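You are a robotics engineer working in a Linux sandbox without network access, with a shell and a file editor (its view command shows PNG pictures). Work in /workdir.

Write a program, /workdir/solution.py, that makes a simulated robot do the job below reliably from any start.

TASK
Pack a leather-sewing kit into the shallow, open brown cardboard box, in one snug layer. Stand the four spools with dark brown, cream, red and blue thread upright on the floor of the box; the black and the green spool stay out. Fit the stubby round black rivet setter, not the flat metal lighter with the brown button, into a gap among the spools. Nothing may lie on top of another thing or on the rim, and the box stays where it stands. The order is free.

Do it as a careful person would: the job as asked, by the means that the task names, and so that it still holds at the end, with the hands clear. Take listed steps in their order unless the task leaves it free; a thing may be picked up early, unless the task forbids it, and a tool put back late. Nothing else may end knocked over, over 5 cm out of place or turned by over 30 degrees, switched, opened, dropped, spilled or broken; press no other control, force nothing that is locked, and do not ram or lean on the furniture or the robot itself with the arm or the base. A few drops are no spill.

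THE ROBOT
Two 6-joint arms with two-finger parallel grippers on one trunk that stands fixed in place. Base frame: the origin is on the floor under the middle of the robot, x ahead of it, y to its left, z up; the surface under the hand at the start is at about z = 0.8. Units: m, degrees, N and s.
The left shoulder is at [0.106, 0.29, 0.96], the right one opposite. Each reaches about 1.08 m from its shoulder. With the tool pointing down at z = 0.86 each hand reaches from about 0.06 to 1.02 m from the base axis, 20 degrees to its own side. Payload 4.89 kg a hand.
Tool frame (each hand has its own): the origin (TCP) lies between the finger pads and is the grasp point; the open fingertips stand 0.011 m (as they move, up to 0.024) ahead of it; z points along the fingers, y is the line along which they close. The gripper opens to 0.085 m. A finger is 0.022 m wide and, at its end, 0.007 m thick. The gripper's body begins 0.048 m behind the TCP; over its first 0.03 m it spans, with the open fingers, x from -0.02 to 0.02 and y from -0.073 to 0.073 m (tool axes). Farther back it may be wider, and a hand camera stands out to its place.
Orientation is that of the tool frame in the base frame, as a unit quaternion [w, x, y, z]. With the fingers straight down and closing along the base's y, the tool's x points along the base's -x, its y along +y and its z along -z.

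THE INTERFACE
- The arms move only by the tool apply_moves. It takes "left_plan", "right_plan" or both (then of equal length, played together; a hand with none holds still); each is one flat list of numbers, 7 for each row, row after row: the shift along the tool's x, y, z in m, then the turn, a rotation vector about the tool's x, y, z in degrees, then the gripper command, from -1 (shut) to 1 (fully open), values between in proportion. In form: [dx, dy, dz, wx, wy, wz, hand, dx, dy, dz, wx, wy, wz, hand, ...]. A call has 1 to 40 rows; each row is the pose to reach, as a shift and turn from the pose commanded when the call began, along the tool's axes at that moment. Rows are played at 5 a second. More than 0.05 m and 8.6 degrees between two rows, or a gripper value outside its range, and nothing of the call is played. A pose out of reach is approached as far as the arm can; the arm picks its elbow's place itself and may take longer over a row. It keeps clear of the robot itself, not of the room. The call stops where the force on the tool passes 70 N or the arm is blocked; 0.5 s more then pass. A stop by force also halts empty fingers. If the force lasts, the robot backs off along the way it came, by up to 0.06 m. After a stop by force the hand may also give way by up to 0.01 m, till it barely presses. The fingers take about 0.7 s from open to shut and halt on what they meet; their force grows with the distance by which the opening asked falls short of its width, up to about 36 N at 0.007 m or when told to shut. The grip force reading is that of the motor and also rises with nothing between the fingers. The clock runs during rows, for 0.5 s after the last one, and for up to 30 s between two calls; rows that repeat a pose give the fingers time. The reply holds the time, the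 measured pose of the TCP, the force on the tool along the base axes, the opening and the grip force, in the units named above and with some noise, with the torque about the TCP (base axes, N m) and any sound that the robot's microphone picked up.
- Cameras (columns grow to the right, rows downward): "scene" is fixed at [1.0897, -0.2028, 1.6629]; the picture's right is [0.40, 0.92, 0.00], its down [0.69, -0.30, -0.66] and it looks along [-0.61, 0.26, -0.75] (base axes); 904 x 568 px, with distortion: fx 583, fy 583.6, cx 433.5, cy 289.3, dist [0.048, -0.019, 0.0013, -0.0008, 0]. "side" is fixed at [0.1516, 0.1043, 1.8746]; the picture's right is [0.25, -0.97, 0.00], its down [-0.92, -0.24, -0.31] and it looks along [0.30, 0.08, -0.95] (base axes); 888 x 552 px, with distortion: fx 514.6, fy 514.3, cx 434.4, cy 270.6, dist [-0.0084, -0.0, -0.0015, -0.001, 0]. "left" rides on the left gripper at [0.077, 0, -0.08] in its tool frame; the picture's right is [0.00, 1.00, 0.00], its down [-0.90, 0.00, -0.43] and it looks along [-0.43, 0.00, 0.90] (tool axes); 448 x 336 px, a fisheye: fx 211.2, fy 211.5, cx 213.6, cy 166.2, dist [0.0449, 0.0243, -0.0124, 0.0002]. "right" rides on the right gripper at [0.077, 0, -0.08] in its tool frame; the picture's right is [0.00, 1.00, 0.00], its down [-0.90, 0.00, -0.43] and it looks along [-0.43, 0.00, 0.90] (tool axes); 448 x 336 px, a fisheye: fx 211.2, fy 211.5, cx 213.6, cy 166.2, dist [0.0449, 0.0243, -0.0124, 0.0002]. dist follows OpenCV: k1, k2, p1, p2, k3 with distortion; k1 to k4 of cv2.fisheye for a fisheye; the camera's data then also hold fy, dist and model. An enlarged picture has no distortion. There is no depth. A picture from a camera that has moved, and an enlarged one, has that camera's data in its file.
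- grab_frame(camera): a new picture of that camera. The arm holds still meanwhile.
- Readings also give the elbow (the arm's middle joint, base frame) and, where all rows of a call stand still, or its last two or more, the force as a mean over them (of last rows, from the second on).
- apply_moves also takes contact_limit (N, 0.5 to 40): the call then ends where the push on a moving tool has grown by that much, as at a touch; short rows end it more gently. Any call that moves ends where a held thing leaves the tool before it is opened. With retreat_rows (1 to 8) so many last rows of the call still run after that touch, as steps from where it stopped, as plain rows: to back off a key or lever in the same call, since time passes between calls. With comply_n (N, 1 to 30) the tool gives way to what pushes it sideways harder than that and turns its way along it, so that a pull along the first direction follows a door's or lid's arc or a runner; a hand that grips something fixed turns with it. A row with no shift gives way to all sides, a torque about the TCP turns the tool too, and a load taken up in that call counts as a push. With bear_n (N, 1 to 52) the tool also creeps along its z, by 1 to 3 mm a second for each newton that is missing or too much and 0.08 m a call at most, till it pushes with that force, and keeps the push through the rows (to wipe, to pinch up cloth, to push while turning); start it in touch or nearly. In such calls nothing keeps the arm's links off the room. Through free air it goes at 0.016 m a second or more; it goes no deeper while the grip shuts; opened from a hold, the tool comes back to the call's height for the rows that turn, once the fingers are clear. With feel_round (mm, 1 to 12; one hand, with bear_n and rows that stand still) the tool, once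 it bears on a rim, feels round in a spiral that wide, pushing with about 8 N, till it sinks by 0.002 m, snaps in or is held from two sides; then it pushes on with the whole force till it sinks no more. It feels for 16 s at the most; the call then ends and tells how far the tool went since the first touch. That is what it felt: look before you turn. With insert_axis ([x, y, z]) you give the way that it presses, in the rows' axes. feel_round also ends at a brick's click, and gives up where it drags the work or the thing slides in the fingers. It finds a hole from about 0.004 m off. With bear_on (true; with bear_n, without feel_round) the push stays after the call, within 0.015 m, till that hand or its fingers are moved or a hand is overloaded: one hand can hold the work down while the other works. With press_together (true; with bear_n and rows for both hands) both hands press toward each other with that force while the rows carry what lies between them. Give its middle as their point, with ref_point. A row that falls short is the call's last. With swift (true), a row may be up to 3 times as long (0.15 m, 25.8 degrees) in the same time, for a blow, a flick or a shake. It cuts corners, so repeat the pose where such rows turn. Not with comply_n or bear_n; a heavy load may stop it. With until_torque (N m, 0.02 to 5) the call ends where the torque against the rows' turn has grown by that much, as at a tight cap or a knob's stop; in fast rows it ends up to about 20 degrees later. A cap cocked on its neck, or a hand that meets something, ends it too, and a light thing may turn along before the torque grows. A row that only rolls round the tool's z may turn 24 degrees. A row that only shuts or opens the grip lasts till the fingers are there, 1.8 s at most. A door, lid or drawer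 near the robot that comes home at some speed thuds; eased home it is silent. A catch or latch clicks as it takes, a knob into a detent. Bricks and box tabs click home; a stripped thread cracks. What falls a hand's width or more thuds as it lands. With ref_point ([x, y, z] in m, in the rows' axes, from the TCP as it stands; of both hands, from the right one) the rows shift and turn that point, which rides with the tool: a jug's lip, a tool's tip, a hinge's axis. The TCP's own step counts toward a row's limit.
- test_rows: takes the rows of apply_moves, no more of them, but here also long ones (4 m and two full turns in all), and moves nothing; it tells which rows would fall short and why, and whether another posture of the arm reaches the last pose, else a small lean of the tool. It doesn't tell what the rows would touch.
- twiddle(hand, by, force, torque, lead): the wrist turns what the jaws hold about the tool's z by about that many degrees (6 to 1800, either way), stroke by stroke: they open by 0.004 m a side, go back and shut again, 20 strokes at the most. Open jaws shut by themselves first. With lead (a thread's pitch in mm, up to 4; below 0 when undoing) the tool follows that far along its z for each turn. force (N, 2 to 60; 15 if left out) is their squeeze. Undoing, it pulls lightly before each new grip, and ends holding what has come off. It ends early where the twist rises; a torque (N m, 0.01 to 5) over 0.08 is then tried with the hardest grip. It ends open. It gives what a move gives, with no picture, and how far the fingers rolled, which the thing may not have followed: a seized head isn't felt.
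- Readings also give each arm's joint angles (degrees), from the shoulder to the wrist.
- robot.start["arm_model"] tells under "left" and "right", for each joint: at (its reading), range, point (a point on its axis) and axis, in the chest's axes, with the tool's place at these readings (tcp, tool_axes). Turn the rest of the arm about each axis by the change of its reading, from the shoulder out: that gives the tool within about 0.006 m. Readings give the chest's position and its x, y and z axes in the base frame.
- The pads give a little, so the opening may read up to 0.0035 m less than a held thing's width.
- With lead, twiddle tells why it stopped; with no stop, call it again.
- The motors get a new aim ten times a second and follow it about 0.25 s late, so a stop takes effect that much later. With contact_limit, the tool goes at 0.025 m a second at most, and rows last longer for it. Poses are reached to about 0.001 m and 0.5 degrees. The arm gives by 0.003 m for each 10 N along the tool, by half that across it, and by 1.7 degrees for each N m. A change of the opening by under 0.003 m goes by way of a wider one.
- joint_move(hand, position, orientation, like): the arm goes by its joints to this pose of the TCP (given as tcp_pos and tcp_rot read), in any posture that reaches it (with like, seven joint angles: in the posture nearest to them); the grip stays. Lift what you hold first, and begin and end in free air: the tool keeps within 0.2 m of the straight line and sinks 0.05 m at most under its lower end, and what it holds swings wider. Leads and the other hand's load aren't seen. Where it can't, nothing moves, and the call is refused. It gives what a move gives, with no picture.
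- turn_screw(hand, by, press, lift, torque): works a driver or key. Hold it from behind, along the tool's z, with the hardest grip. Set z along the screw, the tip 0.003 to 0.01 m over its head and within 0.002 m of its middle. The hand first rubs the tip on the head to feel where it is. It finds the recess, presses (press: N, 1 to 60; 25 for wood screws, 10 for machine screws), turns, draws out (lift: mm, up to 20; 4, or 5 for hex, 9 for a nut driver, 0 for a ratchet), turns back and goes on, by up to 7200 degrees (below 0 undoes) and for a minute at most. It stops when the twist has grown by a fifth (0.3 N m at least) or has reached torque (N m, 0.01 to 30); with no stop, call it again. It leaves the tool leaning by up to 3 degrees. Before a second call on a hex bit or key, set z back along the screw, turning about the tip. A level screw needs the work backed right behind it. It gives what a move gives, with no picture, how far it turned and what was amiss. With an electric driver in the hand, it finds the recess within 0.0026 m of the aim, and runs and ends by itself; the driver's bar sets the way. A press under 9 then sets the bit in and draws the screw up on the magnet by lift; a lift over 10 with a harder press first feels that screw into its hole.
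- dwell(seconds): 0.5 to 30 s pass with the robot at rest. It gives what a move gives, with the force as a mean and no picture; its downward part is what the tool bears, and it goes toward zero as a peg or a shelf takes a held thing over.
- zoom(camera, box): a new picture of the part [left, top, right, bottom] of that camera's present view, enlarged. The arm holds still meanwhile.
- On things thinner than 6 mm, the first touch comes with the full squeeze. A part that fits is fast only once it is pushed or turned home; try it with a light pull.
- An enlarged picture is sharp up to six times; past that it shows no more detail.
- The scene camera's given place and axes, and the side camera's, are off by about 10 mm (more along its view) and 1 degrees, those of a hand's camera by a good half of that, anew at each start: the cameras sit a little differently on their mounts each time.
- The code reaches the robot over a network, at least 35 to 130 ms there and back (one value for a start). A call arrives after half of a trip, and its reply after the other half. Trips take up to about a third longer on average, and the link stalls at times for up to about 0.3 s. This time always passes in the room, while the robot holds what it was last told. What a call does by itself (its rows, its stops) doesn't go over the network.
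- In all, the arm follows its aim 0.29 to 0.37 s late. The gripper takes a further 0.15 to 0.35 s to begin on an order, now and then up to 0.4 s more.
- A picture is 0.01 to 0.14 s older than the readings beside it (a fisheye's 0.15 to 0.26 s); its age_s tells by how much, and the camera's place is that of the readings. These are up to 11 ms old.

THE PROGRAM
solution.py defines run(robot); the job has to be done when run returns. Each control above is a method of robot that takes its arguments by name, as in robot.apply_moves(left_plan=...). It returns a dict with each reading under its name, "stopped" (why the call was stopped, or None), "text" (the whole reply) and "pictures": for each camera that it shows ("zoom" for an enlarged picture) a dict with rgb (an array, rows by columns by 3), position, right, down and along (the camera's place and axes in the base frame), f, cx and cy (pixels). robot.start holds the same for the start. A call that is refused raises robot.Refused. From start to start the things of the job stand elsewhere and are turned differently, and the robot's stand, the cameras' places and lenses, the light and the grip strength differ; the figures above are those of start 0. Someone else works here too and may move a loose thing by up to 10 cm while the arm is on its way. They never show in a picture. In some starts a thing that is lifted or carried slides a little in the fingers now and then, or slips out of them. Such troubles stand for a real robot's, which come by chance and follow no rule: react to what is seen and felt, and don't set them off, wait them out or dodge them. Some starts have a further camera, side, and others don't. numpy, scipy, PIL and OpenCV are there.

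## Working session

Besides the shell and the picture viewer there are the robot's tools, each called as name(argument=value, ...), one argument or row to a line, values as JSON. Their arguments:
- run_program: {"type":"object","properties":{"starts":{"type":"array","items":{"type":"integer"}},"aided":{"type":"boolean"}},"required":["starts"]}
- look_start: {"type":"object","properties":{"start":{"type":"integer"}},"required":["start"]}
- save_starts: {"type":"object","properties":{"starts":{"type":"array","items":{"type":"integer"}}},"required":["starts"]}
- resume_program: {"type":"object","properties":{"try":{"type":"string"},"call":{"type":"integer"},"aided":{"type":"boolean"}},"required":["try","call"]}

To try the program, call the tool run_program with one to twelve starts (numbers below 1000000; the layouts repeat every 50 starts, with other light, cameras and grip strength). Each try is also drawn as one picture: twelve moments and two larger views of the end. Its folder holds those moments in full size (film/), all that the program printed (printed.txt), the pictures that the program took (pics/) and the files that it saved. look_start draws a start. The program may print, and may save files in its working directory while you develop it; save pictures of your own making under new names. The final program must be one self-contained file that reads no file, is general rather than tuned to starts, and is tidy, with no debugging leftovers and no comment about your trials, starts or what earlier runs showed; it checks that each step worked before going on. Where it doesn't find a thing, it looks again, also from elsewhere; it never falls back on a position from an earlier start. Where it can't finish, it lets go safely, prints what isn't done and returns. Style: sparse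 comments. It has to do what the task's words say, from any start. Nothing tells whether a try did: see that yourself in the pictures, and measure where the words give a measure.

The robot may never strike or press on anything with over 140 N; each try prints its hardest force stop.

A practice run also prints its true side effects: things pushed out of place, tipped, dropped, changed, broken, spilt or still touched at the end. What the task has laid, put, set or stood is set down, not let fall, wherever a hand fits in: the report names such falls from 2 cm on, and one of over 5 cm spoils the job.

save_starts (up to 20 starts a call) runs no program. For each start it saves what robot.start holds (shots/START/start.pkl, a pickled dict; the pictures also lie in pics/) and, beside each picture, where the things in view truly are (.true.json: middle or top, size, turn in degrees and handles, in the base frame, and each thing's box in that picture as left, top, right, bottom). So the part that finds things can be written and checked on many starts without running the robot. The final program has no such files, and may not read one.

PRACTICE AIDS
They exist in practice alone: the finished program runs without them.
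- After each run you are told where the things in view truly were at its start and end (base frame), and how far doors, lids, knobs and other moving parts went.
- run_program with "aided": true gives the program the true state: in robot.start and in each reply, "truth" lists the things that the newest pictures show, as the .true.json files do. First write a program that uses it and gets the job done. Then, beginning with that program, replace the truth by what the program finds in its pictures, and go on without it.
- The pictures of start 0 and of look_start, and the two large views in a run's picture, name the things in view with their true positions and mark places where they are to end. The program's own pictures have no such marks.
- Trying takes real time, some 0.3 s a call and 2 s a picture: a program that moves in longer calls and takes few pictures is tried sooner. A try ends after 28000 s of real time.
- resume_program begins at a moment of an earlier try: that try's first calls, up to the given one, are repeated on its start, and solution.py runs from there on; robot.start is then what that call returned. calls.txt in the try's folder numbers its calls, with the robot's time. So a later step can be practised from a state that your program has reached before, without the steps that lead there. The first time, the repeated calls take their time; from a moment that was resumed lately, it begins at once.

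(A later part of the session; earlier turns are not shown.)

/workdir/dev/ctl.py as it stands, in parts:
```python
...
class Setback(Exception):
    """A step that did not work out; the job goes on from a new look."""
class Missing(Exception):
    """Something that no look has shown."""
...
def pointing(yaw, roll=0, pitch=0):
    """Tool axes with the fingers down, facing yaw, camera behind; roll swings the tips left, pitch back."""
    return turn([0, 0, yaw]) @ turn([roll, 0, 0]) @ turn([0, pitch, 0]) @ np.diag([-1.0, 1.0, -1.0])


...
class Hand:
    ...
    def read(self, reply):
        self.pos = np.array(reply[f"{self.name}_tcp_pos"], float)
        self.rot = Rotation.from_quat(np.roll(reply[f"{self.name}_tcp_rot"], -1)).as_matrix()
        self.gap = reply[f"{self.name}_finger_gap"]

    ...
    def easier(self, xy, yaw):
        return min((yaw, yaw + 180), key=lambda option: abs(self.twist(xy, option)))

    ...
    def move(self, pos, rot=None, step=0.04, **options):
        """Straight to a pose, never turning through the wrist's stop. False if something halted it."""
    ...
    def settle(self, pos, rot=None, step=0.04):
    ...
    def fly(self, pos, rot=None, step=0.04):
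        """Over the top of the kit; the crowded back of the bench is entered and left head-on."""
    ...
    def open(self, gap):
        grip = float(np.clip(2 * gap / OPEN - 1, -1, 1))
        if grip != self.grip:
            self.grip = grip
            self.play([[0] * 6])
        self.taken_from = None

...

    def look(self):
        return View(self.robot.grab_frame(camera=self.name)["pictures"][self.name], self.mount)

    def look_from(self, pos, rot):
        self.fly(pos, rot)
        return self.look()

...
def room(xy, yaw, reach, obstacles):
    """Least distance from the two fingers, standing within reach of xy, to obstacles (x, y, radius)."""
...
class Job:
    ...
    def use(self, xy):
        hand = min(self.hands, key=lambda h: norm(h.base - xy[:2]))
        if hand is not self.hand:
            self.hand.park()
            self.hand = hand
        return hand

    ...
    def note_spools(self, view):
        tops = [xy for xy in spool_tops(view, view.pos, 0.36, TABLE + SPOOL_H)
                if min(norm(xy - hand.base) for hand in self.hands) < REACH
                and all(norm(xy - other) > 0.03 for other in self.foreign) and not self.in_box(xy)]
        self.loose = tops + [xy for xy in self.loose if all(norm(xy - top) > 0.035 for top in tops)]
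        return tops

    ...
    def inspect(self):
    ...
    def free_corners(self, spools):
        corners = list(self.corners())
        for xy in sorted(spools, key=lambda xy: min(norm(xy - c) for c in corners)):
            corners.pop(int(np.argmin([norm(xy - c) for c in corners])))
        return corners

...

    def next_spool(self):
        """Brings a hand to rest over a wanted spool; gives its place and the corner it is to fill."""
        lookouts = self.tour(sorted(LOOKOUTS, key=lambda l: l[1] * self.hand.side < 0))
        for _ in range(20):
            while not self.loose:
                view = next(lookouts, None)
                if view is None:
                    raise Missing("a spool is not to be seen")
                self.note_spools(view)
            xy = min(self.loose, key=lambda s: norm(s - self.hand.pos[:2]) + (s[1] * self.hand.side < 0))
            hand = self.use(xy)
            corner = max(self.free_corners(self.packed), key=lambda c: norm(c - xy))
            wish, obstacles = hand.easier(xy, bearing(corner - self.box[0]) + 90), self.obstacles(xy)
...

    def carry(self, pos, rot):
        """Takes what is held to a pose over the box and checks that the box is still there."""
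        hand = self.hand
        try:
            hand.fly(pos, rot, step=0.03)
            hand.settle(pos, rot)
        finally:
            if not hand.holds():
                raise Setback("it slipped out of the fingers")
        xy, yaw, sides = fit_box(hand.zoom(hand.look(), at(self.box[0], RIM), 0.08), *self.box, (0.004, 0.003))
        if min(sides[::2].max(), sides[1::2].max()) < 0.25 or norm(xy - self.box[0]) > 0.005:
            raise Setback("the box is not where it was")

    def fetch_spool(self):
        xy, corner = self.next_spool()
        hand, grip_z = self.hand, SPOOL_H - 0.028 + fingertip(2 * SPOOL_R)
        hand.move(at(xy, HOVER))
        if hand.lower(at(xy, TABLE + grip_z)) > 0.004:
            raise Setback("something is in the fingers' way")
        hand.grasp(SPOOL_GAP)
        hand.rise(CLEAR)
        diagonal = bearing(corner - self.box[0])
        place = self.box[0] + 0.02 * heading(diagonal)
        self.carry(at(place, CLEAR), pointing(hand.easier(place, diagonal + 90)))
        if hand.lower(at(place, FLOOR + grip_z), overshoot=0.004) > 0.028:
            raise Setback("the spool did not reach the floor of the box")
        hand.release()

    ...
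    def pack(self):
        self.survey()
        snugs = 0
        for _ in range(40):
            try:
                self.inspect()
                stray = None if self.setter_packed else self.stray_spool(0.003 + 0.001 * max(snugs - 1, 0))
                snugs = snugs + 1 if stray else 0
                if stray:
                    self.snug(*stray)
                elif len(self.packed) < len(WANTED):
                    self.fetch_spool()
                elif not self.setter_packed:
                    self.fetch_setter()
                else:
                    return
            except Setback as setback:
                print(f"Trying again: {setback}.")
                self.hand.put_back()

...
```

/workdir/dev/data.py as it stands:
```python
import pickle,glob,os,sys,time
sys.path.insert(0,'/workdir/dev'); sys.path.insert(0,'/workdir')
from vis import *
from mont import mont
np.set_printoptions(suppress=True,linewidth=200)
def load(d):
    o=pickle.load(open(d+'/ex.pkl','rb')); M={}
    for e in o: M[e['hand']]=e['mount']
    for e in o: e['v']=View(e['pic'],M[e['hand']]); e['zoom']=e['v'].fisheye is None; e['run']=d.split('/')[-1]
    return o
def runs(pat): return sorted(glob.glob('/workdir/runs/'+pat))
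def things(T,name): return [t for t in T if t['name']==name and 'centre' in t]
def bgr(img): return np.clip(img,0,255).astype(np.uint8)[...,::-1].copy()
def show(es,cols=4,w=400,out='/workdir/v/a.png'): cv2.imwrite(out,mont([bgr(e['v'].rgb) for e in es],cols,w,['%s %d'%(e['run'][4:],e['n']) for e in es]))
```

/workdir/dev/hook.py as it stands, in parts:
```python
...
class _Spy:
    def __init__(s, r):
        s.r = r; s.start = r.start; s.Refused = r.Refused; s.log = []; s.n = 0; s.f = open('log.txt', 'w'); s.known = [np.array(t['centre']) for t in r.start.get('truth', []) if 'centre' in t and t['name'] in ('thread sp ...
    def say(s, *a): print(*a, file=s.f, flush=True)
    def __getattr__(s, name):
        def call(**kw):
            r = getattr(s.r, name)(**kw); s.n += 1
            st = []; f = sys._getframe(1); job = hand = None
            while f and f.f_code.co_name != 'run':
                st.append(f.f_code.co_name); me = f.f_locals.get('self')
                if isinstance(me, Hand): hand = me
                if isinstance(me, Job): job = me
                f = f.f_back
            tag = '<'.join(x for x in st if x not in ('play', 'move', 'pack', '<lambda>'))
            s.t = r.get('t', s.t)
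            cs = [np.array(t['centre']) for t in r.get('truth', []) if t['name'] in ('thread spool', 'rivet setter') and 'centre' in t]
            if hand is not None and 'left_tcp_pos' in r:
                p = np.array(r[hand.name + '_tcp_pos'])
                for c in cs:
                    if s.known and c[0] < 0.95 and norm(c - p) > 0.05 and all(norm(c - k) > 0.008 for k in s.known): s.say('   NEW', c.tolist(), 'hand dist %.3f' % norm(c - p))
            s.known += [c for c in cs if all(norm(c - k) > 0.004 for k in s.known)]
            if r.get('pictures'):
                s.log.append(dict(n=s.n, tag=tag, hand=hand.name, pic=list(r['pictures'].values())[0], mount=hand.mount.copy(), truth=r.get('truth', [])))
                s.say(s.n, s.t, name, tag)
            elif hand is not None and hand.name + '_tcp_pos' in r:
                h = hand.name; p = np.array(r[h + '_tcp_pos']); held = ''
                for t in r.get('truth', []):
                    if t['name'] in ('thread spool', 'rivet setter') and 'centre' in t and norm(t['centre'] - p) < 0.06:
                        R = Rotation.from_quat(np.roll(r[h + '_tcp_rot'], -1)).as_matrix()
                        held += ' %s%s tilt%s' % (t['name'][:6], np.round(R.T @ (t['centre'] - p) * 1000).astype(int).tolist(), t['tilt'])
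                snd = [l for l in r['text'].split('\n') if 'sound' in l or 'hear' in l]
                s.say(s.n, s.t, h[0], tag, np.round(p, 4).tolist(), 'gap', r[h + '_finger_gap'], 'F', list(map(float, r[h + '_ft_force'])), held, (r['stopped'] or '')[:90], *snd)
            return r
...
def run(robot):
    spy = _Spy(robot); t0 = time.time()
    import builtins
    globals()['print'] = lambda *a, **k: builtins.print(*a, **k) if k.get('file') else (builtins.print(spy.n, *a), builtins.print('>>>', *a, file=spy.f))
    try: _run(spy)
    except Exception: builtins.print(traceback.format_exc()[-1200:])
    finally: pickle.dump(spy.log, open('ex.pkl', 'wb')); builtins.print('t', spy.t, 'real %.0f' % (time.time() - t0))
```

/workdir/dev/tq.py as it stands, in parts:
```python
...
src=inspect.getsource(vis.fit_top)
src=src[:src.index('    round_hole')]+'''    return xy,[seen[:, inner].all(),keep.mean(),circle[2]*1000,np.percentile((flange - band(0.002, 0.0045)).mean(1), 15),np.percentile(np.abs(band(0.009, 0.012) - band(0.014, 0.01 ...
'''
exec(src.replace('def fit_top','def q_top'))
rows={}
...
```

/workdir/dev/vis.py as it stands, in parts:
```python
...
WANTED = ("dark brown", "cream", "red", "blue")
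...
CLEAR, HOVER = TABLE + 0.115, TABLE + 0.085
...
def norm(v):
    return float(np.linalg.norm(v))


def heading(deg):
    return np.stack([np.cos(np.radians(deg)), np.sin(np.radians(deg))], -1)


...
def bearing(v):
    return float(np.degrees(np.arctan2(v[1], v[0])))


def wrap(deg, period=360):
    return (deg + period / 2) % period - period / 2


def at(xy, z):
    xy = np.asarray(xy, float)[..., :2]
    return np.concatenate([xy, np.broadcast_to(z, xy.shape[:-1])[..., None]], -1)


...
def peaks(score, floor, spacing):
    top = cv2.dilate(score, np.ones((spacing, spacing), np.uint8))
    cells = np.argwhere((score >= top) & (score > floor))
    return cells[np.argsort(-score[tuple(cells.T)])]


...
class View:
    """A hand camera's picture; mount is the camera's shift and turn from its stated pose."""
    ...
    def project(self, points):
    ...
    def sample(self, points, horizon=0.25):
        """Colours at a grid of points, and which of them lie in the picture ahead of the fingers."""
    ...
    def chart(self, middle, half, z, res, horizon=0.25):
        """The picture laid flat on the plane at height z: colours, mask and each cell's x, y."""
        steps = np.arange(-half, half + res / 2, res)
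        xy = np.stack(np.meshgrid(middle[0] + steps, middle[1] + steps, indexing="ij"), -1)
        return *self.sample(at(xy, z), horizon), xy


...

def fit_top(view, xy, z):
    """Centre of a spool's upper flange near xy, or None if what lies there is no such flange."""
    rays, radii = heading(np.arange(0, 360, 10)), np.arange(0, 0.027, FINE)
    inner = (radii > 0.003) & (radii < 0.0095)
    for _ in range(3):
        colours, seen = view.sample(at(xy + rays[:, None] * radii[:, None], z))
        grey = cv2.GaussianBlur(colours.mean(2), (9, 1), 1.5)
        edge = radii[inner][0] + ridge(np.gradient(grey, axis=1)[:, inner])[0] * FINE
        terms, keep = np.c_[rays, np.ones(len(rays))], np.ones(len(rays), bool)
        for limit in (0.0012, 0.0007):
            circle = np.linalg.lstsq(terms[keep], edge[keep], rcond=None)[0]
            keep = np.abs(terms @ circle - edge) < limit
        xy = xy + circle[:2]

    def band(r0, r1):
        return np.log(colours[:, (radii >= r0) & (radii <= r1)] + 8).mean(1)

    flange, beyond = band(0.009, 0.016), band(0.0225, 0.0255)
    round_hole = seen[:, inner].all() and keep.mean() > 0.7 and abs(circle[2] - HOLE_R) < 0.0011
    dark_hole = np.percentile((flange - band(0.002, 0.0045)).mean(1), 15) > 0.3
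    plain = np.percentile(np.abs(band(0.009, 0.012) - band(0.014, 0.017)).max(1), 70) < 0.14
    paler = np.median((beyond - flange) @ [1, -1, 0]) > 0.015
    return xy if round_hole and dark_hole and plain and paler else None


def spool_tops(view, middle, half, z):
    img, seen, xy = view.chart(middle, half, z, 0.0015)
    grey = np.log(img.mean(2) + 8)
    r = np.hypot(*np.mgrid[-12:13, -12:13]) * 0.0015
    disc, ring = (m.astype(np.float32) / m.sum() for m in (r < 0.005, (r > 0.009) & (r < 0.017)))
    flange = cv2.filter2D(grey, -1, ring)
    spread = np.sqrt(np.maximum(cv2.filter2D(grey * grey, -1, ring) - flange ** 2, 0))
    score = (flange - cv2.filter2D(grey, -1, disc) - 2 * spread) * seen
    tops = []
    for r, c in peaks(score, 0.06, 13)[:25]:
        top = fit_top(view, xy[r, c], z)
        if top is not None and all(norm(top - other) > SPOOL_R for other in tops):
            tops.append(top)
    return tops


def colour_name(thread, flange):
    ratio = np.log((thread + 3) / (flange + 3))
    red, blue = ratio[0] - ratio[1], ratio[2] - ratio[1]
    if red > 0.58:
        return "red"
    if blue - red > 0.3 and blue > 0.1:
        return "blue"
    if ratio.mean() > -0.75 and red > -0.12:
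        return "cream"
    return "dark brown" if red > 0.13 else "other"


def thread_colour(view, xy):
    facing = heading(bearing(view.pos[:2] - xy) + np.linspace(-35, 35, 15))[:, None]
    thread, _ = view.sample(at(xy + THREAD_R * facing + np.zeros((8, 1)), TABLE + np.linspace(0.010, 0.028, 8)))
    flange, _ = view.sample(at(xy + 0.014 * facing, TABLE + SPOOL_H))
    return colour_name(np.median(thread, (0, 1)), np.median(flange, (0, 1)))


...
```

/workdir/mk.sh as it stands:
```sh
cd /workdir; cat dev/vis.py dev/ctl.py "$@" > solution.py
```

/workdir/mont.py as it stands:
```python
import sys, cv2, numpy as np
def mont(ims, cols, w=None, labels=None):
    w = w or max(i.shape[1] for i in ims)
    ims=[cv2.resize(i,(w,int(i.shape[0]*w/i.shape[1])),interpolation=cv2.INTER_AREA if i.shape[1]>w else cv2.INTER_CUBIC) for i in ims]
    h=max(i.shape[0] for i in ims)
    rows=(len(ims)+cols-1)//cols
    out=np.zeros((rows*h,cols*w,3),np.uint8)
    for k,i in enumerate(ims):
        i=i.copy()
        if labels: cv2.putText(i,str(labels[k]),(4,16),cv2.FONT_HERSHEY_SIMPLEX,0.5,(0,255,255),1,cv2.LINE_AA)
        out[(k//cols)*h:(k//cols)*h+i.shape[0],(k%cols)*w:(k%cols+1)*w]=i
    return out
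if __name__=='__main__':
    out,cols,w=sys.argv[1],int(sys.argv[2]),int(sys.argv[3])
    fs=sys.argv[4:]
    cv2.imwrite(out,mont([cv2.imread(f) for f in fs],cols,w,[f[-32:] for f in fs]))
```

```bash
cd /workdir/dev && sed -n 36,52p ../runs/013_start55/log.txt | cut -c1-150; cat > t.py <<'E'
from data import *
import vis,inspect
src=inspect.getsource(vis.fit_top)
src=src[:src.index('    round_hole')]+'''    return xy,[seen[:, inner].all(),keep.mean(),circle[2]*1000,np.percentile((flange - band(0.002, 0.0045)).mean(1), 15),np.percentile(np.abs(band(0.009, 0.012) - band(0.014, 0.017)).max(1), 70),np.median((beyond - flange) @ [1, -1, 0])]
'''
exec(src.replace('def fit_top','def q_top'))
es=[]
for st in (55,62,57,69):
    o=load('/workdir/runs/013_start%d'%st); k=0
    for i,e in enumerate(o):
        if 'next_spool' in e['tag'] and 'look_from' not in e['tag'] and e['n']>(30 if st!=69 else 130):
            c=min((np.array(t['centre']) for t in things(e['truth'],'thread spool')),key=lambda c:norm(c[:2]-e['v'].pos[:2]))
            xy,q=q_top(e['v'],c[:2],0.847); print(st,e['n'],e['tag'],np.round((xy-c[:2])*1000,1),np.round(np.array(q,float),3)); k+=1
            if k in(3,4): es.append(e)
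            if k==5: break
show(es,4,380)
E
python t.py
```

```text
   NEW [0.327, -0.05, 0.824] hand dist 0.073
36 69.5 r settle<next_spool<fetch_spool [0.3025, -0.0825, 0.8842] gap 0.0653 F [-0.8, 0.3, 0.0]  
   NEW [0.335, -0.039, 0.823] hand dist 0.083
37 70.4 r settle<next_spool<fetch_spool [0.3012, -0.0818, 0.885] gap 0.0653 F [0.0, 0.5, 0.6]  
38 70.4 grab_frame look<next_spool<fetch_spool
39 72.0 r rise<fly<look_from<next_spool<fetch_spool [0.3013, -0.0817, 0.9158] gap 0.0653 F [-0.2, 0.3, 0.0]  
40 73.5 r fly<look_from<next_spool<fetch_spool [0.2996, -0.081, 1.0601] gap 0.0653 F [0.4, -0.1, -0.3]  
41 73.5 grab_frame look<look_from<next_spool<fetch_spool
42 75.9 r fly<next_spool<fetch_spool [0.3353, -0.0394, 0.9144] gap 0.0653 F [-0.3, 0.2, 0.1]  
43 77.1 r settle<next_spool<fetch_spool [0.3361, -0.0374, 0.886] gap 0.0653 F [0.7, -0.8, -0.2]  
44 78.1 r settle<next_spool<fetch_spool [0.3361, -0.0374, 0.885] gap 0.0653 F [-0.2, -0.3, -0.9]  
45 78.1 grab_frame look<next_spool<fetch_spool
46 78.1 zoom zoom<next_spool<fetch_spool
47 79.8 r rise<fly<next_spool<fetch_spool [0.3352, -0.0377, 0.9146] gap 0.0653 F [0.1, 0.5, -0.3]  
48 80.8 r fly<next_spool<fetch_spool [0.3354, -0.0374, 0.9149] gap 0.0653 F [0.3, 0.4, 0.2]  
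49 82.0 r settle<next_spool<fetch_spool [0.3356, -0.0385, 0.885] gap 0.0653 F [0.3, 0.5, -0.7]  
50 82.0 grab_frame look<next_spool<fetch_spoolbash:  3530 Killed                     python t.py
```

View /workdir/v/a.png

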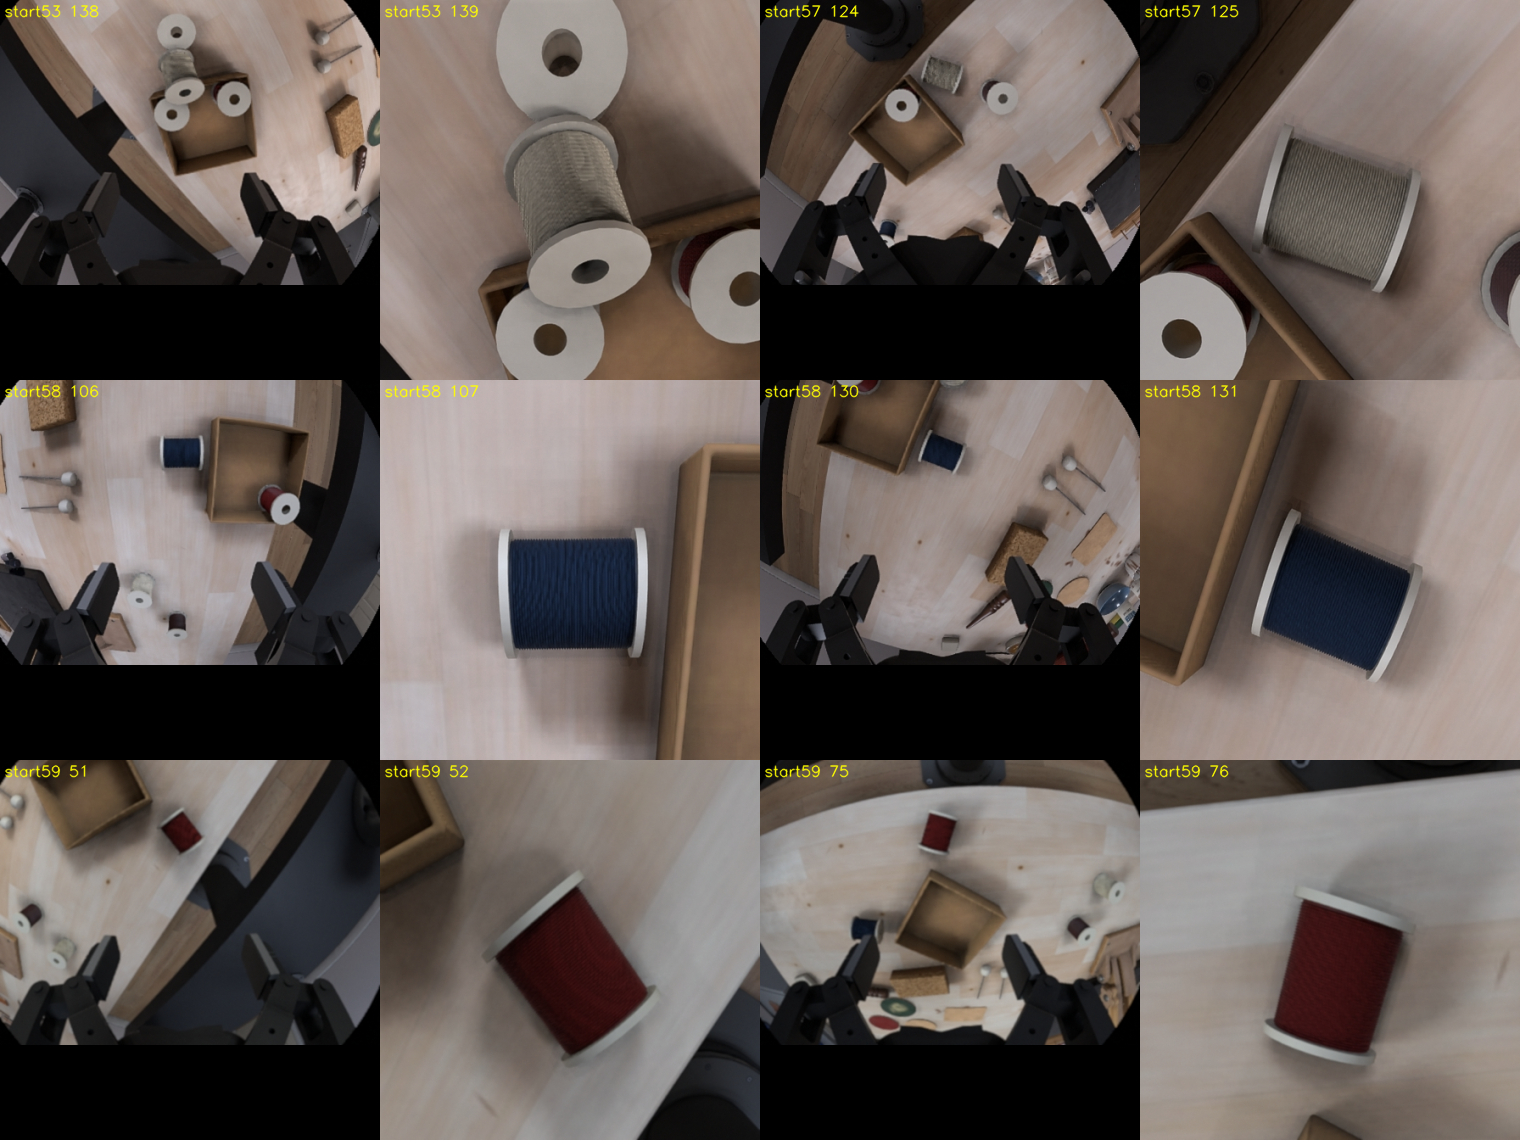

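```bash
cd /workdir/dev && ls -la ../runs/013_*/ex.pkl | awk '{print $5/1e6, $9}'; df -h /workdir | tail -1; free -m | head -2
for s in 57 69; do python - <<E
import pickle
p='/workdir/runs/013_start$s/ex.pkl'; o=pickle.load(open(p,'rb')); pickle.dump(o[:110],open(p,'wb'))
E
done; rm -rf ../runs/013_start{52,57,69}/pics; rm -f ../runs/013_start52/ex.pkl; python t.py
```

```text
47.229 ../runs/013_start50/ex.pkl
337.061 ../runs/013_start52/ex.pkl
28.6093 ../runs/013_start53/ex.pkl
27.7025 ../runs/013_start54/ex.pkl
67.8048 ../runs/013_start55/ex.pkl
27.6975 ../runs/013_start56/ex.pkl
894.786 ../runs/013_start57/ex.pkl
32.8493 ../runs/013_start59/ex.pkl
51.8846 ../runs/013_start62/ex.pkl
27.7049 ../runs/013_start64/ex.pkl
28.5931 ../runs/013_start66/ex.pkl
814.794 ../runs/013_start69/ex.pkl
/dev/vda        252G  6.2G   75G   8% /
               total        used        free      shared  buff/cache   available
Mem:            3987         288        3785          13          73        3698
55 38 look<next_spool<fetch_spool [0.2 0.5] [1.    1.    6.463 0.57  0.014 0.085]
55 45 look<next_spool<fetch_spool [0.2 1.2] [1.    1.    6.449 0.484 0.037 0.092]
55 46 zoom<next_spool<fetch_spool [0.1 1.4] [1.    1.    6.511 0.276 0.049 0.1  ]
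55 50 look<next_spool<fetch_spool [0.3 1.1] [1.    1.    6.471 0.461 0.04  0.093]
55 51 zoom<next_spool<fetch_spool [0.1 1.3] [1.    1.    6.504 0.278 0.053 0.099]
62 37 look<next_spool<fetch_spool [-0.9 -0.8] [1.    1.    6.348 1.034 0.006 0.083]
62 43 look<next_spool<fetch_spool [-0.1 -0.4] [1.    1.    6.312 0.421 0.037 0.071]
62 44 zoom<next_spool<fetch_spool [-0.3 -0.2] [1.    1.    6.473 0.23  0.054 0.074]
62 49 look<next_spool<fetch_spool [-0.2 -0.3] [1.    1.    6.31  0.445 0.046 0.076]
62 50 zoom<next_spool<fetch_spool [-0.2 -0.1] [1.    1.    6.478 0.244 0.06  0.072]
57 39 look<next_spool<fetch_spool [-1.5  0.4] [1.    1.    6.292 0.407 0.053 0.099]
57 40 zoom<next_spool<fetch_spool [-1.7  0.6] [1.    1.    6.431 0.032 0.055 0.103]
57 46 look<next_spool<fetch_spool [-1.4  0.4] [1.    1.    6.272 0.406 0.045 0.097]
57 47 zoom<next_spool<fetch_spool [-1.5  0.4] [1.    1.    6.412 0.023 0.059 0.102]
57 51 look<next_spool<fetch_spool [-1.5 -0. ] [1.    1.    6.255 0.389 0.042 0.098]
69 131 zoom<next_spool<fetch_spool [-0.6  3. ] [1.    1.    6.506 0.063 0.042 0.073]
69 137 look<next_spool<fetch_spool [-0.8  3. ] [1.    1.    6.386 0.442 0.035 0.067]
69 138 zoom<next_spool<fetch_spool [-0.5  3. ] [1.    1.    6.505 0.046 0.047 0.071]
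69 143 look<next_spool<fetch_spool [-0.2  3.3] [1.    1.    6.423 0.473 0.04  0.068]
69 144 zoom<next_spool<fetch_spool [-0.5  3.2] [1.    1.    6.501 0.044 0.042 0.07 ]
```

View /workdir/v/a.png

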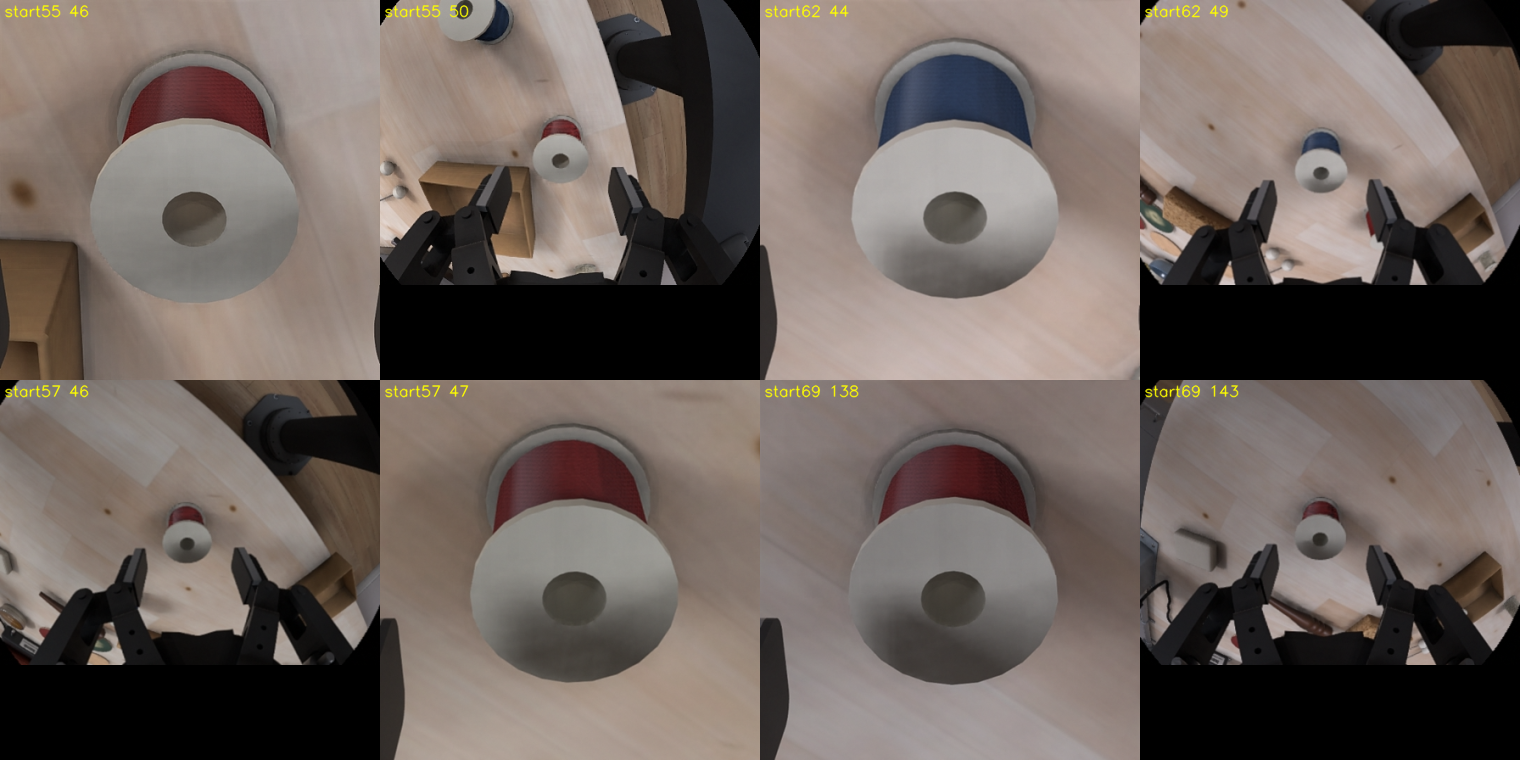

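```bash
cd /workdir/dev && cat > tq.py <<'E'
from data import *
import vis,inspect
src=inspect.getsource(vis.fit_top)
src=src[:src.index('    round_hole')]+'''    step=(band(0.0075,0.0095)-band(0.003,0.005)).mean(1)
    return xy,[seen[:, inner].all(),keep.mean(),circle[2]*1000,np.percentile((flange - band(0.002, 0.0045)).mean(1), 15),np.percentile(step,15),np.percentile(step,50),np.percentile(np.abs(band(0.009, 0.012) - band(0.014, 0.017)).max(1), 70),np.median((beyond - flange) @ [1, -1, 0])]
'''
exec(src.replace('def fit_top','def q_top'))
def cands(view,middle,half,z):
    img, seen, xy = view.chart(middle, half, z, 0.0015)
    grey = np.log(img.mean(2) + 8)
    r = np.hypot(*np.mgrid[-12:13, -12:13]) * 0.0015
    disc, ring = (m.astype(np.float32) / m.sum() for m in (r < 0.005, (r > 0.009) & (r < 0.017)))
    flange = cv2.filter2D(grey, -1, ring)
    spread = np.sqrt(np.maximum(cv2.filter2D(grey * grey, -1, ring) - flange ** 2, 0))
    score = (flange - cv2.filter2D(grey, -1, disc) - 2 * spread) * seen
    score2 = (flange - cv2.filter2D(grey, -1, disc) - 1 * spread) * seen
    return score,score2,xy
rows={}; fp=[]
for d in sum((runs(p) for p in sys.argv[1:]),[]):
    if not os.path.exists(d+'/ex.pkl'): continue
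    o=load(d); last=None; nn=0
    for e in o:
        v=e['v']
        if 'next_spool' in e['tag']:
            nn+=1
            if nn>22: continue
        S=[np.array(t['centre']) for t in things(e['truth'],'thread spool')]
        sc=None
        for t in things(e['truth'],'thread spool'):
            c=np.array(t['centre'])
            if t['tilt']>3 or c[2]>0.83 or c[0]>0.9: continue
            z=c[2]+0.0235
            if not v.sample(at(c[:2]+0.012*heading(np.arange(0,360,30))[None],z))[1].all(): continue
            if norm(c[:2]-v.pos[:2])>1.1*(v.pos[2]-z) or 'carry' in e['tag']: continue
            xy,q=q_top(v,c[:2],z)
            k=('zoom' if e['zoom'] else 'wide')+(' box' if c[2]>0.825 else ' low' if v.pos[2]<0.972 and norm(c[:2]-v.pos[:2])<0.09 else '')
            a,b,_=cands(v,xy,0.021,z)
            rows.setdefault(k,[]).append(q+[a[12:17,12:17].max(),b[12:17,12:17].max(),norm(xy-c[:2])*1000])
        if not e['zoom'] and 'carry' not in e['tag'] and e['n']%2==0:
            a,b,xy=cands(v,v.pos,0.36,0.847)
            for r,c in peaks(b,0.06,13)[:25]:
                p,q=q_top(v,xy[r,c],0.847)
                if all(norm(p-s[:2])>0.02 for s in S) and q[0] and q[1]>0.7 and abs(q[2]-6.2)<1.1 and q[6]<0.2 and q[7]>0.0 and p[0]<0.95: fp.append(q+[a[r,c],b[r,c],*p])
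print('seen keep r dark15 step15 step50 plain paler score score2 err')
for k,a in rows.items(): print(k,len(a)); print(np.round(np.percentile(np.array(a,float),[0,2,50,98,100],axis=0),3))
fp=np.array(fp,float); print(len(fp)); print(np.round(fp[np.argsort(-fp[:,5])][:30],3))
E
time python tq.py '010*' '013*'
```

```text
seen keep r dark15 step15 step50 plain paler score score2 err
wide 569
[[ 1.     0.222  4.523 -0.616 -0.895 -0.007  0.005  0.009 -0.848 -0.331  0.012]
 [ 1.     0.611  5.214  0.239  0.346  0.455  0.006  0.026  0.21   0.495  0.244]
 [ 1.     1.     6.147  0.852  0.784  0.931  0.011  0.06   0.93   0.941  1.237]
 [ 1.     1.     6.476  1.415  1.248  1.525  0.055  0.117  1.537  1.546  3.884]
 [ 1.     1.     7.562  1.751  1.56   1.862  0.217  0.181  2.003  2.013  6.577]]
zoom 101
[[ 1.     0.556  5.613  0.014  0.107  0.429  0.005  0.02  -0.157  0.144  0.074]
 [ 1.     0.583  5.802  0.019  0.114  0.452  0.006  0.024 -0.137  0.158  0.238]
 [ 1.     1.     6.497  0.561  0.541  0.654  0.019  0.072  0.596  0.647  1.378]
 [ 1.     1.     6.572  0.841  0.844  1.051  0.068  0.114  1.034  1.041  3.356]
 [ 1.     1.     6.579  1.13   0.952  1.167  0.079  0.118  1.195  1.204  3.384]]
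wide box 562
[[ 1.     0.444  4.194 -0.262 -0.015  0.016  0.005 -0.005 -0.225 -0.123  0.014]
 [ 1.     0.75   5.282  0.851  0.783  0.893  0.005  0.084  1.004  1.013  0.138]
 [ 1.     1.     6.215  1.112  1.053  1.259  0.008  0.182  1.303  1.313  1.059]
 [ 1.     1.     6.405  1.586  1.53   1.792  0.021  0.242  2.005  2.012  2.715]
 [ 1.     1.     6.438  1.876  1.82   2.351  0.069  0.264  2.281  2.29   4.165]]
zoom box 526
[[1.    0.889 6.188 0.835 0.75  0.919 0.004 0.083 1.031 1.038 0.02 ]
 [1.    1.    6.242 0.849 0.811 0.954 0.004 0.098 1.073 1.082 0.128]
 [1.    1.    6.401 1.09  0.971 1.246 0.006 0.2   1.319 1.325 1.029]
 [1.    1.    6.482 1.561 1.424 2.01  0.019 0.253 2.108 2.116 2.507]
 [1.    1.    6.536 1.98  1.491 2.308 0.024 0.271 2.333 2.337 3.039]]
wide low 51
[[1.    0.722 5.96  0.427 0.322 0.69  0.006 0.029 0.388 0.59  0.103]
 [1.    1.    6.122 0.434 0.347 0.71  0.008 0.032 0.402 0.598 0.115]
 [1.    1.    6.339 0.628 0.569 0.881 0.04  0.073 0.684 0.779 1.245]
 [1.    1.    6.499 1.058 1.038 1.097 0.127 0.132 1.104 1.122 1.868]
 [1.    1.    6.5   1.103 1.076 1.121 0.148 0.17  1.405 1.411 1.955]]
zoom low 43
[[1.    0.778 6.11  0.231 0.239 0.381 0.008 0.032 0.201 0.358 0.008]
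 [1.    0.848 6.333 0.231 0.247 0.408 0.011 0.033 0.202 0.367 0.032]
 [1.    1.    6.499 0.311 0.367 0.629 0.055 0.073 0.406 0.511 1.452]
 [1.    1.    6.569 0.712 0.722 0.793 0.15  0.158 0.847 0.859 2.041]
 [1.    1.    6.583 0.812 0.82  0.866 0.154 0.173 0.95  0.966 2.091]]
5
[[ 1.     0.722  6.5   -0.015 -0.004  1.055  0.046  0.021 -0.179  0.348  0.407 -0.078]
 [ 1.     0.722  5.24   0.173  0.11   0.65   0.081  0.003 -0.058  0.304  0.448  0.148]
 [ 1.     0.722  6.703  0.02  -0.001  0.641  0.069  0.011 -0.17   0.192  0.28   0.308]
 [ 1.     0.722  6.265  0.128  0.088  0.318  0.104  0.01   0.016  0.174  0.65  -0.137]
 [ 1.     0.722  5.829  0.03  -0.013  0.289  0.077  0.002 -0.146  0.112  0.684  0.249]]
real	2m53.811s
user	2m43.720s
sys	0m2.716s
```

```bash
cd /workdir && python - <<'E'
s=open('dev/vis.py').read()
s=s.replace("keep.mean() > 0.7 and","keep.mean() > 0.74 and")
s=s.replace("    dark_hole = np.percentile((flange - band(0.002, 0.0045)).mean(1), 15) > 0.3\n",
"    dark_hole = all(np.percentile((band(0.0075, 0.0095) - band(0.003, 0.005)).mean(1), [15, 50]) > [0.08, 0.33])\n")
s=s.replace("max(1), 70) < 0.14","max(1), 70) < 0.19")
s=s.replace("""    flange, beyond = band(0.009, 0.016), band(0.0225, 0.0255)
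""","")
s=s.replace("np.median((beyond - flange) @ [1, -1, 0]) > 0.015","np.median((band(0.0225, 0.0255) - band(0.009, 0.016)) @ [1, -1, 0]) > 0.012")
s=s.replace("disc) - 2 * spread) * seen","disc) - spread) * seen").replace("peaks(score, 0.06, 13)","peaks(score, 0.12, 13)")
open('dev/vis.py','w').write(s)
E
cd dev && cat > tc.py <<'E'
from data import *
for d in sum((runs(p) for p in sys.argv[1:]),[]):
    if not os.path.exists(d+'/ex.pkl'): continue
    o=load(d)
    for h in ('left','right'):
        es=[e for e in o if e['hand']==h and 'carry' not in e['tag']]; obs=[]; M=es[-1]['mount']
        if not M.any(): continue
        for e in es[:45]:
            v=e['v']
            for t in things(e['truth'],'thread spool'):
                c=np.array(t['centre']); z=(0.847 if c[2]<0.825 else 0.851)
                if t['tilt']>2 or c[2]>0.83 or c[0]>0.9 or norm(c[:2]-v.pos[:2])>1.1*(v.pos[2]-z): continue
                xy=fit_top(v,c[:2],z)
                if xy is not None and norm(xy-c[:2])<0.008: obs.append((v.stated_pos,v.stated_axes,(at(xy,z)-v.pos)@v.axes,at(c,z),v.pos[2]<1.01))
        P,A,R,C,low=(np.array(x) for x in zip(*obs))
        def res(m):
            s=P+A@m[:3]; r=np.einsum('nij,nj->ni',A,Rotation.from_rotvec(m[3:]).apply(R))
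            return ((s+r*((C[:,2]-s[:,2])/r[:,2])[:,None])-C)[:,:2]*1000
        f=least_squares(lambda m:np.r_[res(m).ravel(),m*10],M,x_scale=0.003,loss='soft_l1')
        e0=np.hypot(*res(M).T); e1=np.hypot(*res(f.x).T)
        print(d[-7:],h[0],len(obs),'est',np.round(M*1000,1),'diff',np.round((f.x-M)*1000,1),'err',np.round([np.median(e0),e0[low].max() if low.any() else 0,np.median(e1)],1))
E
python tc.py '013*'
```

```text
start50 l 49 est [ 3.2 -2.2 -9.5 -7.5 -7.2  6. ] diff [ 0.   0.6 -0.7  0.1  1.6  0.2] err [0.8 1.3 0.4]
start50 r 13 est [-0.8 -0.5 -2.5 -6.2 -1.8  7.6] diff [ 0.6 -1.2 -1.2 -4.4 -2.1  4.3] err [1.3 0.6 0.7]
start53 l 54 est [ 0.4  1.9 -2.1  3.   6.7 -1.5] diff [-1.1 -0.8  0.1 -1.2  2.7 -0.2] err [0.9 1.2 0.5]
start53 r 28 est [ 6.   1.1 -7.5  2.  -2.1 -2.3] diff [-2.  -1.1  0.5 -3.4  2.5  0.1] err [1.7 2.1 0.6]
start54 l 48 est [ 0.4  0.9 -3.8  2.1  3.  -5.6] diff [-0.5 -1.2  0.8 -2.8  1.6  1.9] err [0.8 1.3 0.6]
start54 r 24 est [ 6.9  0.7 -2.3  0.1 -1.   3.1] diff [-0.9 -0.7 -0.6 -2.7  1.1  0.5] err [1.  1.6 0.8]
start55 l 51 est [-1.4  3.2 -2.1  5.5  5.7  1.1] diff [-0.6 -1.2  0.2 -2.1  2.5  0.5] err [0.8 1.3 0.4]
start55 r 47 est [  2.5   3.    6.9   0.2 -12.6  -4.2] diff [-0.3 -1.3  0.9 -2.3  0.7 -2. ] err [1.3 1.6 0.2]
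start56 l 51 est [ 2.1  2.9 -6.3 -4.8 -2.1 -1.7] diff [-0.2  0.1  0.1  2.   0.6 -0. ] err [0.8 1.3 0.7]
start56 r 26 est [-1.5  6.3 -4.6 -6.1 -3.  -0.5] diff [-0.8 -0.8  1.5  1.1  1.   1.8] err [1.5 1.9 0.9]
start57 r 46 est [ -6.6  -0.8 -11.   -1.1   4.    0.2] diff [-1.8  0.7  0.  -0.   3.2  1. ] err [1.6 2.  0.3]
start59 l 58 est [  1.1   3.    5.2  -2.2  -3.2 -11.3] diff [-1.4 -0.8 -0.1 -0.8  1.9  2.6] err [1.3 2.  0.6]
start59 r 27 est [ 1.6 -0.9 -0.4 -7.2 -3.3  8.5] diff [-0.5 -1.  -0.3 -0.8  1.1 -1.3] err [1.2 1.3 0.6]
start62 l 46 est [ -2.    0.5 -13.6  -4.2  13.7  -3.6] diff [-0.4  0.6  0.4  0.7 -0.   1.7] err [0.8 1.  0.6]
start62 r 47 est [ 1.1 -7.5 -1.7 -0.8 -4.1  8.2] diff [-0.   0.4  0.1  0.6  0.4 -0.6] err [0.4 1.2 0.2]
start64 l 61 est [-2.6  1.6 -5.2  9.4 -6.8  5.6] diff [ 0.  -1.5  0.1 -2.4  1.4 -1.5] err [1.1 1.5 0.5]
start64 r 12 est [ -1.8   3.5   2.7 -14.    3.6  -0.9] diff [ 0.  -0.6 -1.2 -1.4 -2.7 -1. ] err [1.2 0.2 0.6]
start66 l 48 est [-3.1  0.2  3.1  1.9  5.3  4.2] diff [-0.4  0.6  1.   1.3  0.8 -1.2] err [0.8 0.5 0.5]
start66 r 29 est [  7.9  -1.6  -1.4 -12.3 -11.7  10. ] diff [-0.6  0.7  0.6  1.2  1.4 -0.1] err [0.8 2.1 0.7]
start69 r 50 est [  1.2   4.7  -6.7  10.9  -8.  -13.4] diff [-3.7 -1.5  0.9 -3.1  9.   2.8] err [2.9 3.3 0.5]
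```

```bash
cd /workdir/dev && cat > t.py <<'E'
from data import *
import re
for st in (69,59,62):
    d='/workdir/runs/013_start%d'%st
    P={}
    for l in open(d+'/log.txt'):
        m=re.match(r'(\d+) [\d.]+ [lr] (\S+) \[([^\]]*)\]',l)
        if m: P[int(m[1])]=np.array(eval(m[3]))
    for e in load(d)[:12]:
        A=e['v'].stated_axes; T=np.c_[[0,1,0],[-0.9,0,-0.43],[-0.43,0,0.9]]; T=Rotation.from_matrix(T).as_matrix()
        R=A@T.T; tcp=e['v'].stated_pos-R@[0.077,0,-0.08]
        print(st,e['n'],e['hand'][0],np.round(R.T@(tcp-P[e['n']-1])*1000,1),e['pic'].get('age_s'),end=' | ')
    print()
E
python t.py
```

```text
69 4 l [-0.4  0.3 -0.4] 0.203 | 69 6 l [-0.6  0.7  0. ] 0.201 | 69 8 l [ 0.6  0.6 -0.1] 0.2 | 69 10 l [ 0.7 -0.5 -0.1] 0.232 | 69 13 l [-0.4  0.6 -0.2] 0.227 | 69 15 l [-0.7 -0.5 -0.2] 0.213 | 69 18 r [ 1.   0.9 -0.9] 0.182 | 69 20 r [ 0.4  1.2 -0.7] 0.204 | 69 22 r [-1.   0.7 -0.6] 0.203 | 69 24 r [-1.4 -1.  -0.6] 0.192 | 69 27 r [ 0.7  0.8 -0.3] 0.196 | 69 29 r [ 1.  -0.7 -0.7] 0.195 | 
59 4 l [-0.3 -0.3  0.1] 0.24 | 59 6 l [-0.3 -0.4 -0.1] 0.239 | 59 8 l [-0.4  0.2  0.2] 0.219 | 59 10 l [0.2 0.1 0.2] 0.223 | 59 13 l [-0.1 -0.5 -0.2] 0.216 | 59 15 l [ 0.3 -0.4 -0.2] 0.221 | 59 18 r [-1.   0.3 -0.6] 0.183 | 59 20 r [-0.9  0.2 -0.5] 0.171 | 59 22 r [-0.6 -0.6 -0.6] 0.199 | 59 24 r [ 0.4 -0.6 -0.4] 0.193 | 59 27 r [-0.9  0.4 -0.8] 0.186 | 59 29 r [ 0.2  0.7 -0.4] 0.191 | 
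62 4 l [ 0.7  0.  -0. ] 0.232 | 62 6 l [ 0.4 -0.1  0.2] 0.217 | 62 8 l [-0.1 -0.3  0.1] 0.238 | 62 10 l [-0.6  0.1 -0.3] 0.213 | 62 13 l [ 0.4 -0.2 -0. ] 0.222 | 62 15 l [ 0.4  0.1 -0.5] 0.222 | 62 18 r [-0.  -0.8 -0.3] 0.191 | 62 20 r [-0.1 -1.1 -0.3] 0.183 | 62 22 r [ 1.  -0.  -0.5] 0.184 | 62 24 r [ 0.5  0.7 -0.6] 0.2 | 62 27 r [-0.1 -0.7 -0.4] 0.195 | 62 29 r [-0.9 -0.2 -0.3] 0.182 | 
```

```bash
cd /workdir/dev && cat > tk.py <<'E'
from data import *
import vis
G={}
def spy(thread,flange):
    global last; r=np.log((thread+3)/(flange+3)); last=[r[0]-r[1],r[2]-r[1],r[2]-r[0],r.mean()]; return orig(thread,flange)
orig=vis.colour_name; vis.colour_name=spy
for d in sum((runs(p) for p in sys.argv[1:]),[]):
    if not os.path.exists(d+'/ex.pkl'): continue
    names={}; nn=0
    for e in load(d):
        v=e['v']
        if 'next_spool' not in e['tag'] or e['zoom'] or v.pos[2]>1.01: continue
        nn+=1
        if nn>25: continue
        for t in things(e['truth'],'thread spool'):
            c=np.array(t['centre'])
            if c[2]<0.825 and abs(norm(c[:2]-v.pos[:2])-0.077)<0.006 and abs(v.project(c)[0]-v.centre[0])<15:
                xy=fit_top(v,c[:2],0.847)
                if xy is None: print('miss',e['run'],e['n']); continue
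                n=vis.thread_colour(v,xy); G.setdefault(n,[]).append(last); names.setdefault(t['yaw'],set()).add(n)
    print(d[-7:],sorted('/'.join(s) for s in names.values()))
for k,a in G.items(): print(k,len(a),np.round(np.min(a,0),2),np.round(np.max(a,0),2))
E
python tk.py '013*' '010*'
```

```text
miss 013_start50 230
start50 ['blue', 'red']
start53 ['blue', 'cream', 'dark brown', 'red']
start54 ['blue', 'cream', 'dark brown', 'red']
start55 []
start56 ['blue', 'cream', 'dark brown']
start57 []
start59 ['blue', 'cream', 'red']
start62 ['cream']
start64 ['blue', 'cream', 'dark brown', 'red']
start66 ['blue', 'cream', 'dark brown', 'red']
start69 ['blue', 'dark brown', 'red']
start10 ['blue', 'cream', 'dark brown', 'red']
start11 ['blue', 'cream', 'dark brown', 'red']
start12 ['red']
start13 ['blue', 'cream', 'dark brown', 'red']
start14 ['blue', 'cream', 'dark brown', 'red']
start15 ['red']
start16 ['red']
start17 ['dark brown']
start18 ['cream', 'dark brown']
_start5 ['dark brown']
_start8 ['blue', 'cream', 'dark brown']
_start9 ['blue', 'cream', 'dark brown', 'dark brown', 'red']
red 39 [ 0.68  0.04 -0.86 -1.41] [ 0.93  0.13 -0.6  -0.89]
blue 18 [-0.35  0.28  0.43 -1.6 ] [-0.15  0.42  0.76 -0.92]
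dark brown 17 [ 0.23 -0.04 -0.53 -2.51] [ 0.54  0.08 -0.19 -0.99]
cream 16 [ 0.01 -0.06 -0.1  -0.64] [ 0.04 -0.03 -0.04  0.1 ]
```

```bash
cd /workdir && python - <<'E'
s=open('dev/vis.py').read()
s=s.replace("ratio.mean() > -0.75","ratio.mean() > -1.0")
open('dev/vis.py','w').write(s)
s=open('dev/ctl.py').read()
a=s.index("        for _ in range(20):\n            while not self.loose"); b=s.index("    def carry(")
s=s[:a]+'''        height = HOVER
        for _ in range(10):
            while not self.loose:
                view = next(lookouts, None)
                if view is None:
                    raise Missing("a spool is not to be seen")
                self.note_spools(view)
            xy = min(self.loose, key=lambda s: norm(s - self.hand.pos[:2]) + (s[1] * self.hand.side < 0))
            hand = self.use(xy)
            corner = max(self.free_corners(self.packed), key=lambda c: norm(c - xy))
            wish, obstacles = hand.easier(xy, bearing(corner - self.box[0]) + 90), self.obstacles(xy)
            yaw = max((hand.easier(xy, wish + d) for d in np.arange(0, 180, 15)),
                      key=lambda y: min(room(xy, y, 0.047, obstacles), 0.015) - abs(wrap(y - wish)) * 1e-5)
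            hand.open(0.065)
            hand.fly(at(xy, max(height, CLEAR)), pointing(yaw))
            hand.settle(at(xy, height), step=0.02)
            view = hand.look()
            self.loose = [s for s in self.loose if norm(s - xy) > 0.02]
            top = next((top for top in self.note_spools(view) if norm(top - xy) < 0.02), None)
            if top is None:
                if any(norm(top - xy) < 0.02 for top in self.note_spools(hand.look_from(at(xy, 1.06), hand.aim))):
                    height += 0.03
            elif norm(top - xy) < 0.008:
                self.loose = [s for s in self.loose if s is not top]
                if thread_colour(view, top) in WANTED:
                    return top, corner
                self.foreign.append(top)
        raise Setback("no spool could be made out from close by")

'''+s[b:]
s=s.replace('''    def look(self):
        return View(''','''    def look(self):
        self.read(self.robot.dwell(seconds=0.5))
        return View(''')
s=s.replace('''        hand.move(at(xy, HOVER))
''','''        hand.settle(at(xy, HOVER - 0.005))
''')
s=s.replace('''        snugs = 0
        for _ in range(40):
''','''        snugs = setbacks = 0
        for _ in range(40):
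''')
s=s.replace('''                print(f"Trying again: {setback}.")
''','''                setbacks += 1
                if setbacks > 12:
                    raise
                print(f"Trying again: {setback}.")
''')
open('dev/ctl.py','w').write(s)
s=open('dev/hook.py').read()
s=s.replace("            r = getattr(s.r, name)(**kw); s.n += 1\n","            if s.n > 650: raise RuntimeError('cap')\n            r = getattr(s.r, name)(**kw); s.n += 1\n")
s=s.replace("traceback.format_exc()[-1200:]","traceback.format_exc()[-500:]")
open('dev/hook.py','w').write(s)
E
sh mk.sh dev/hook.py
```

```text
(no output)
```

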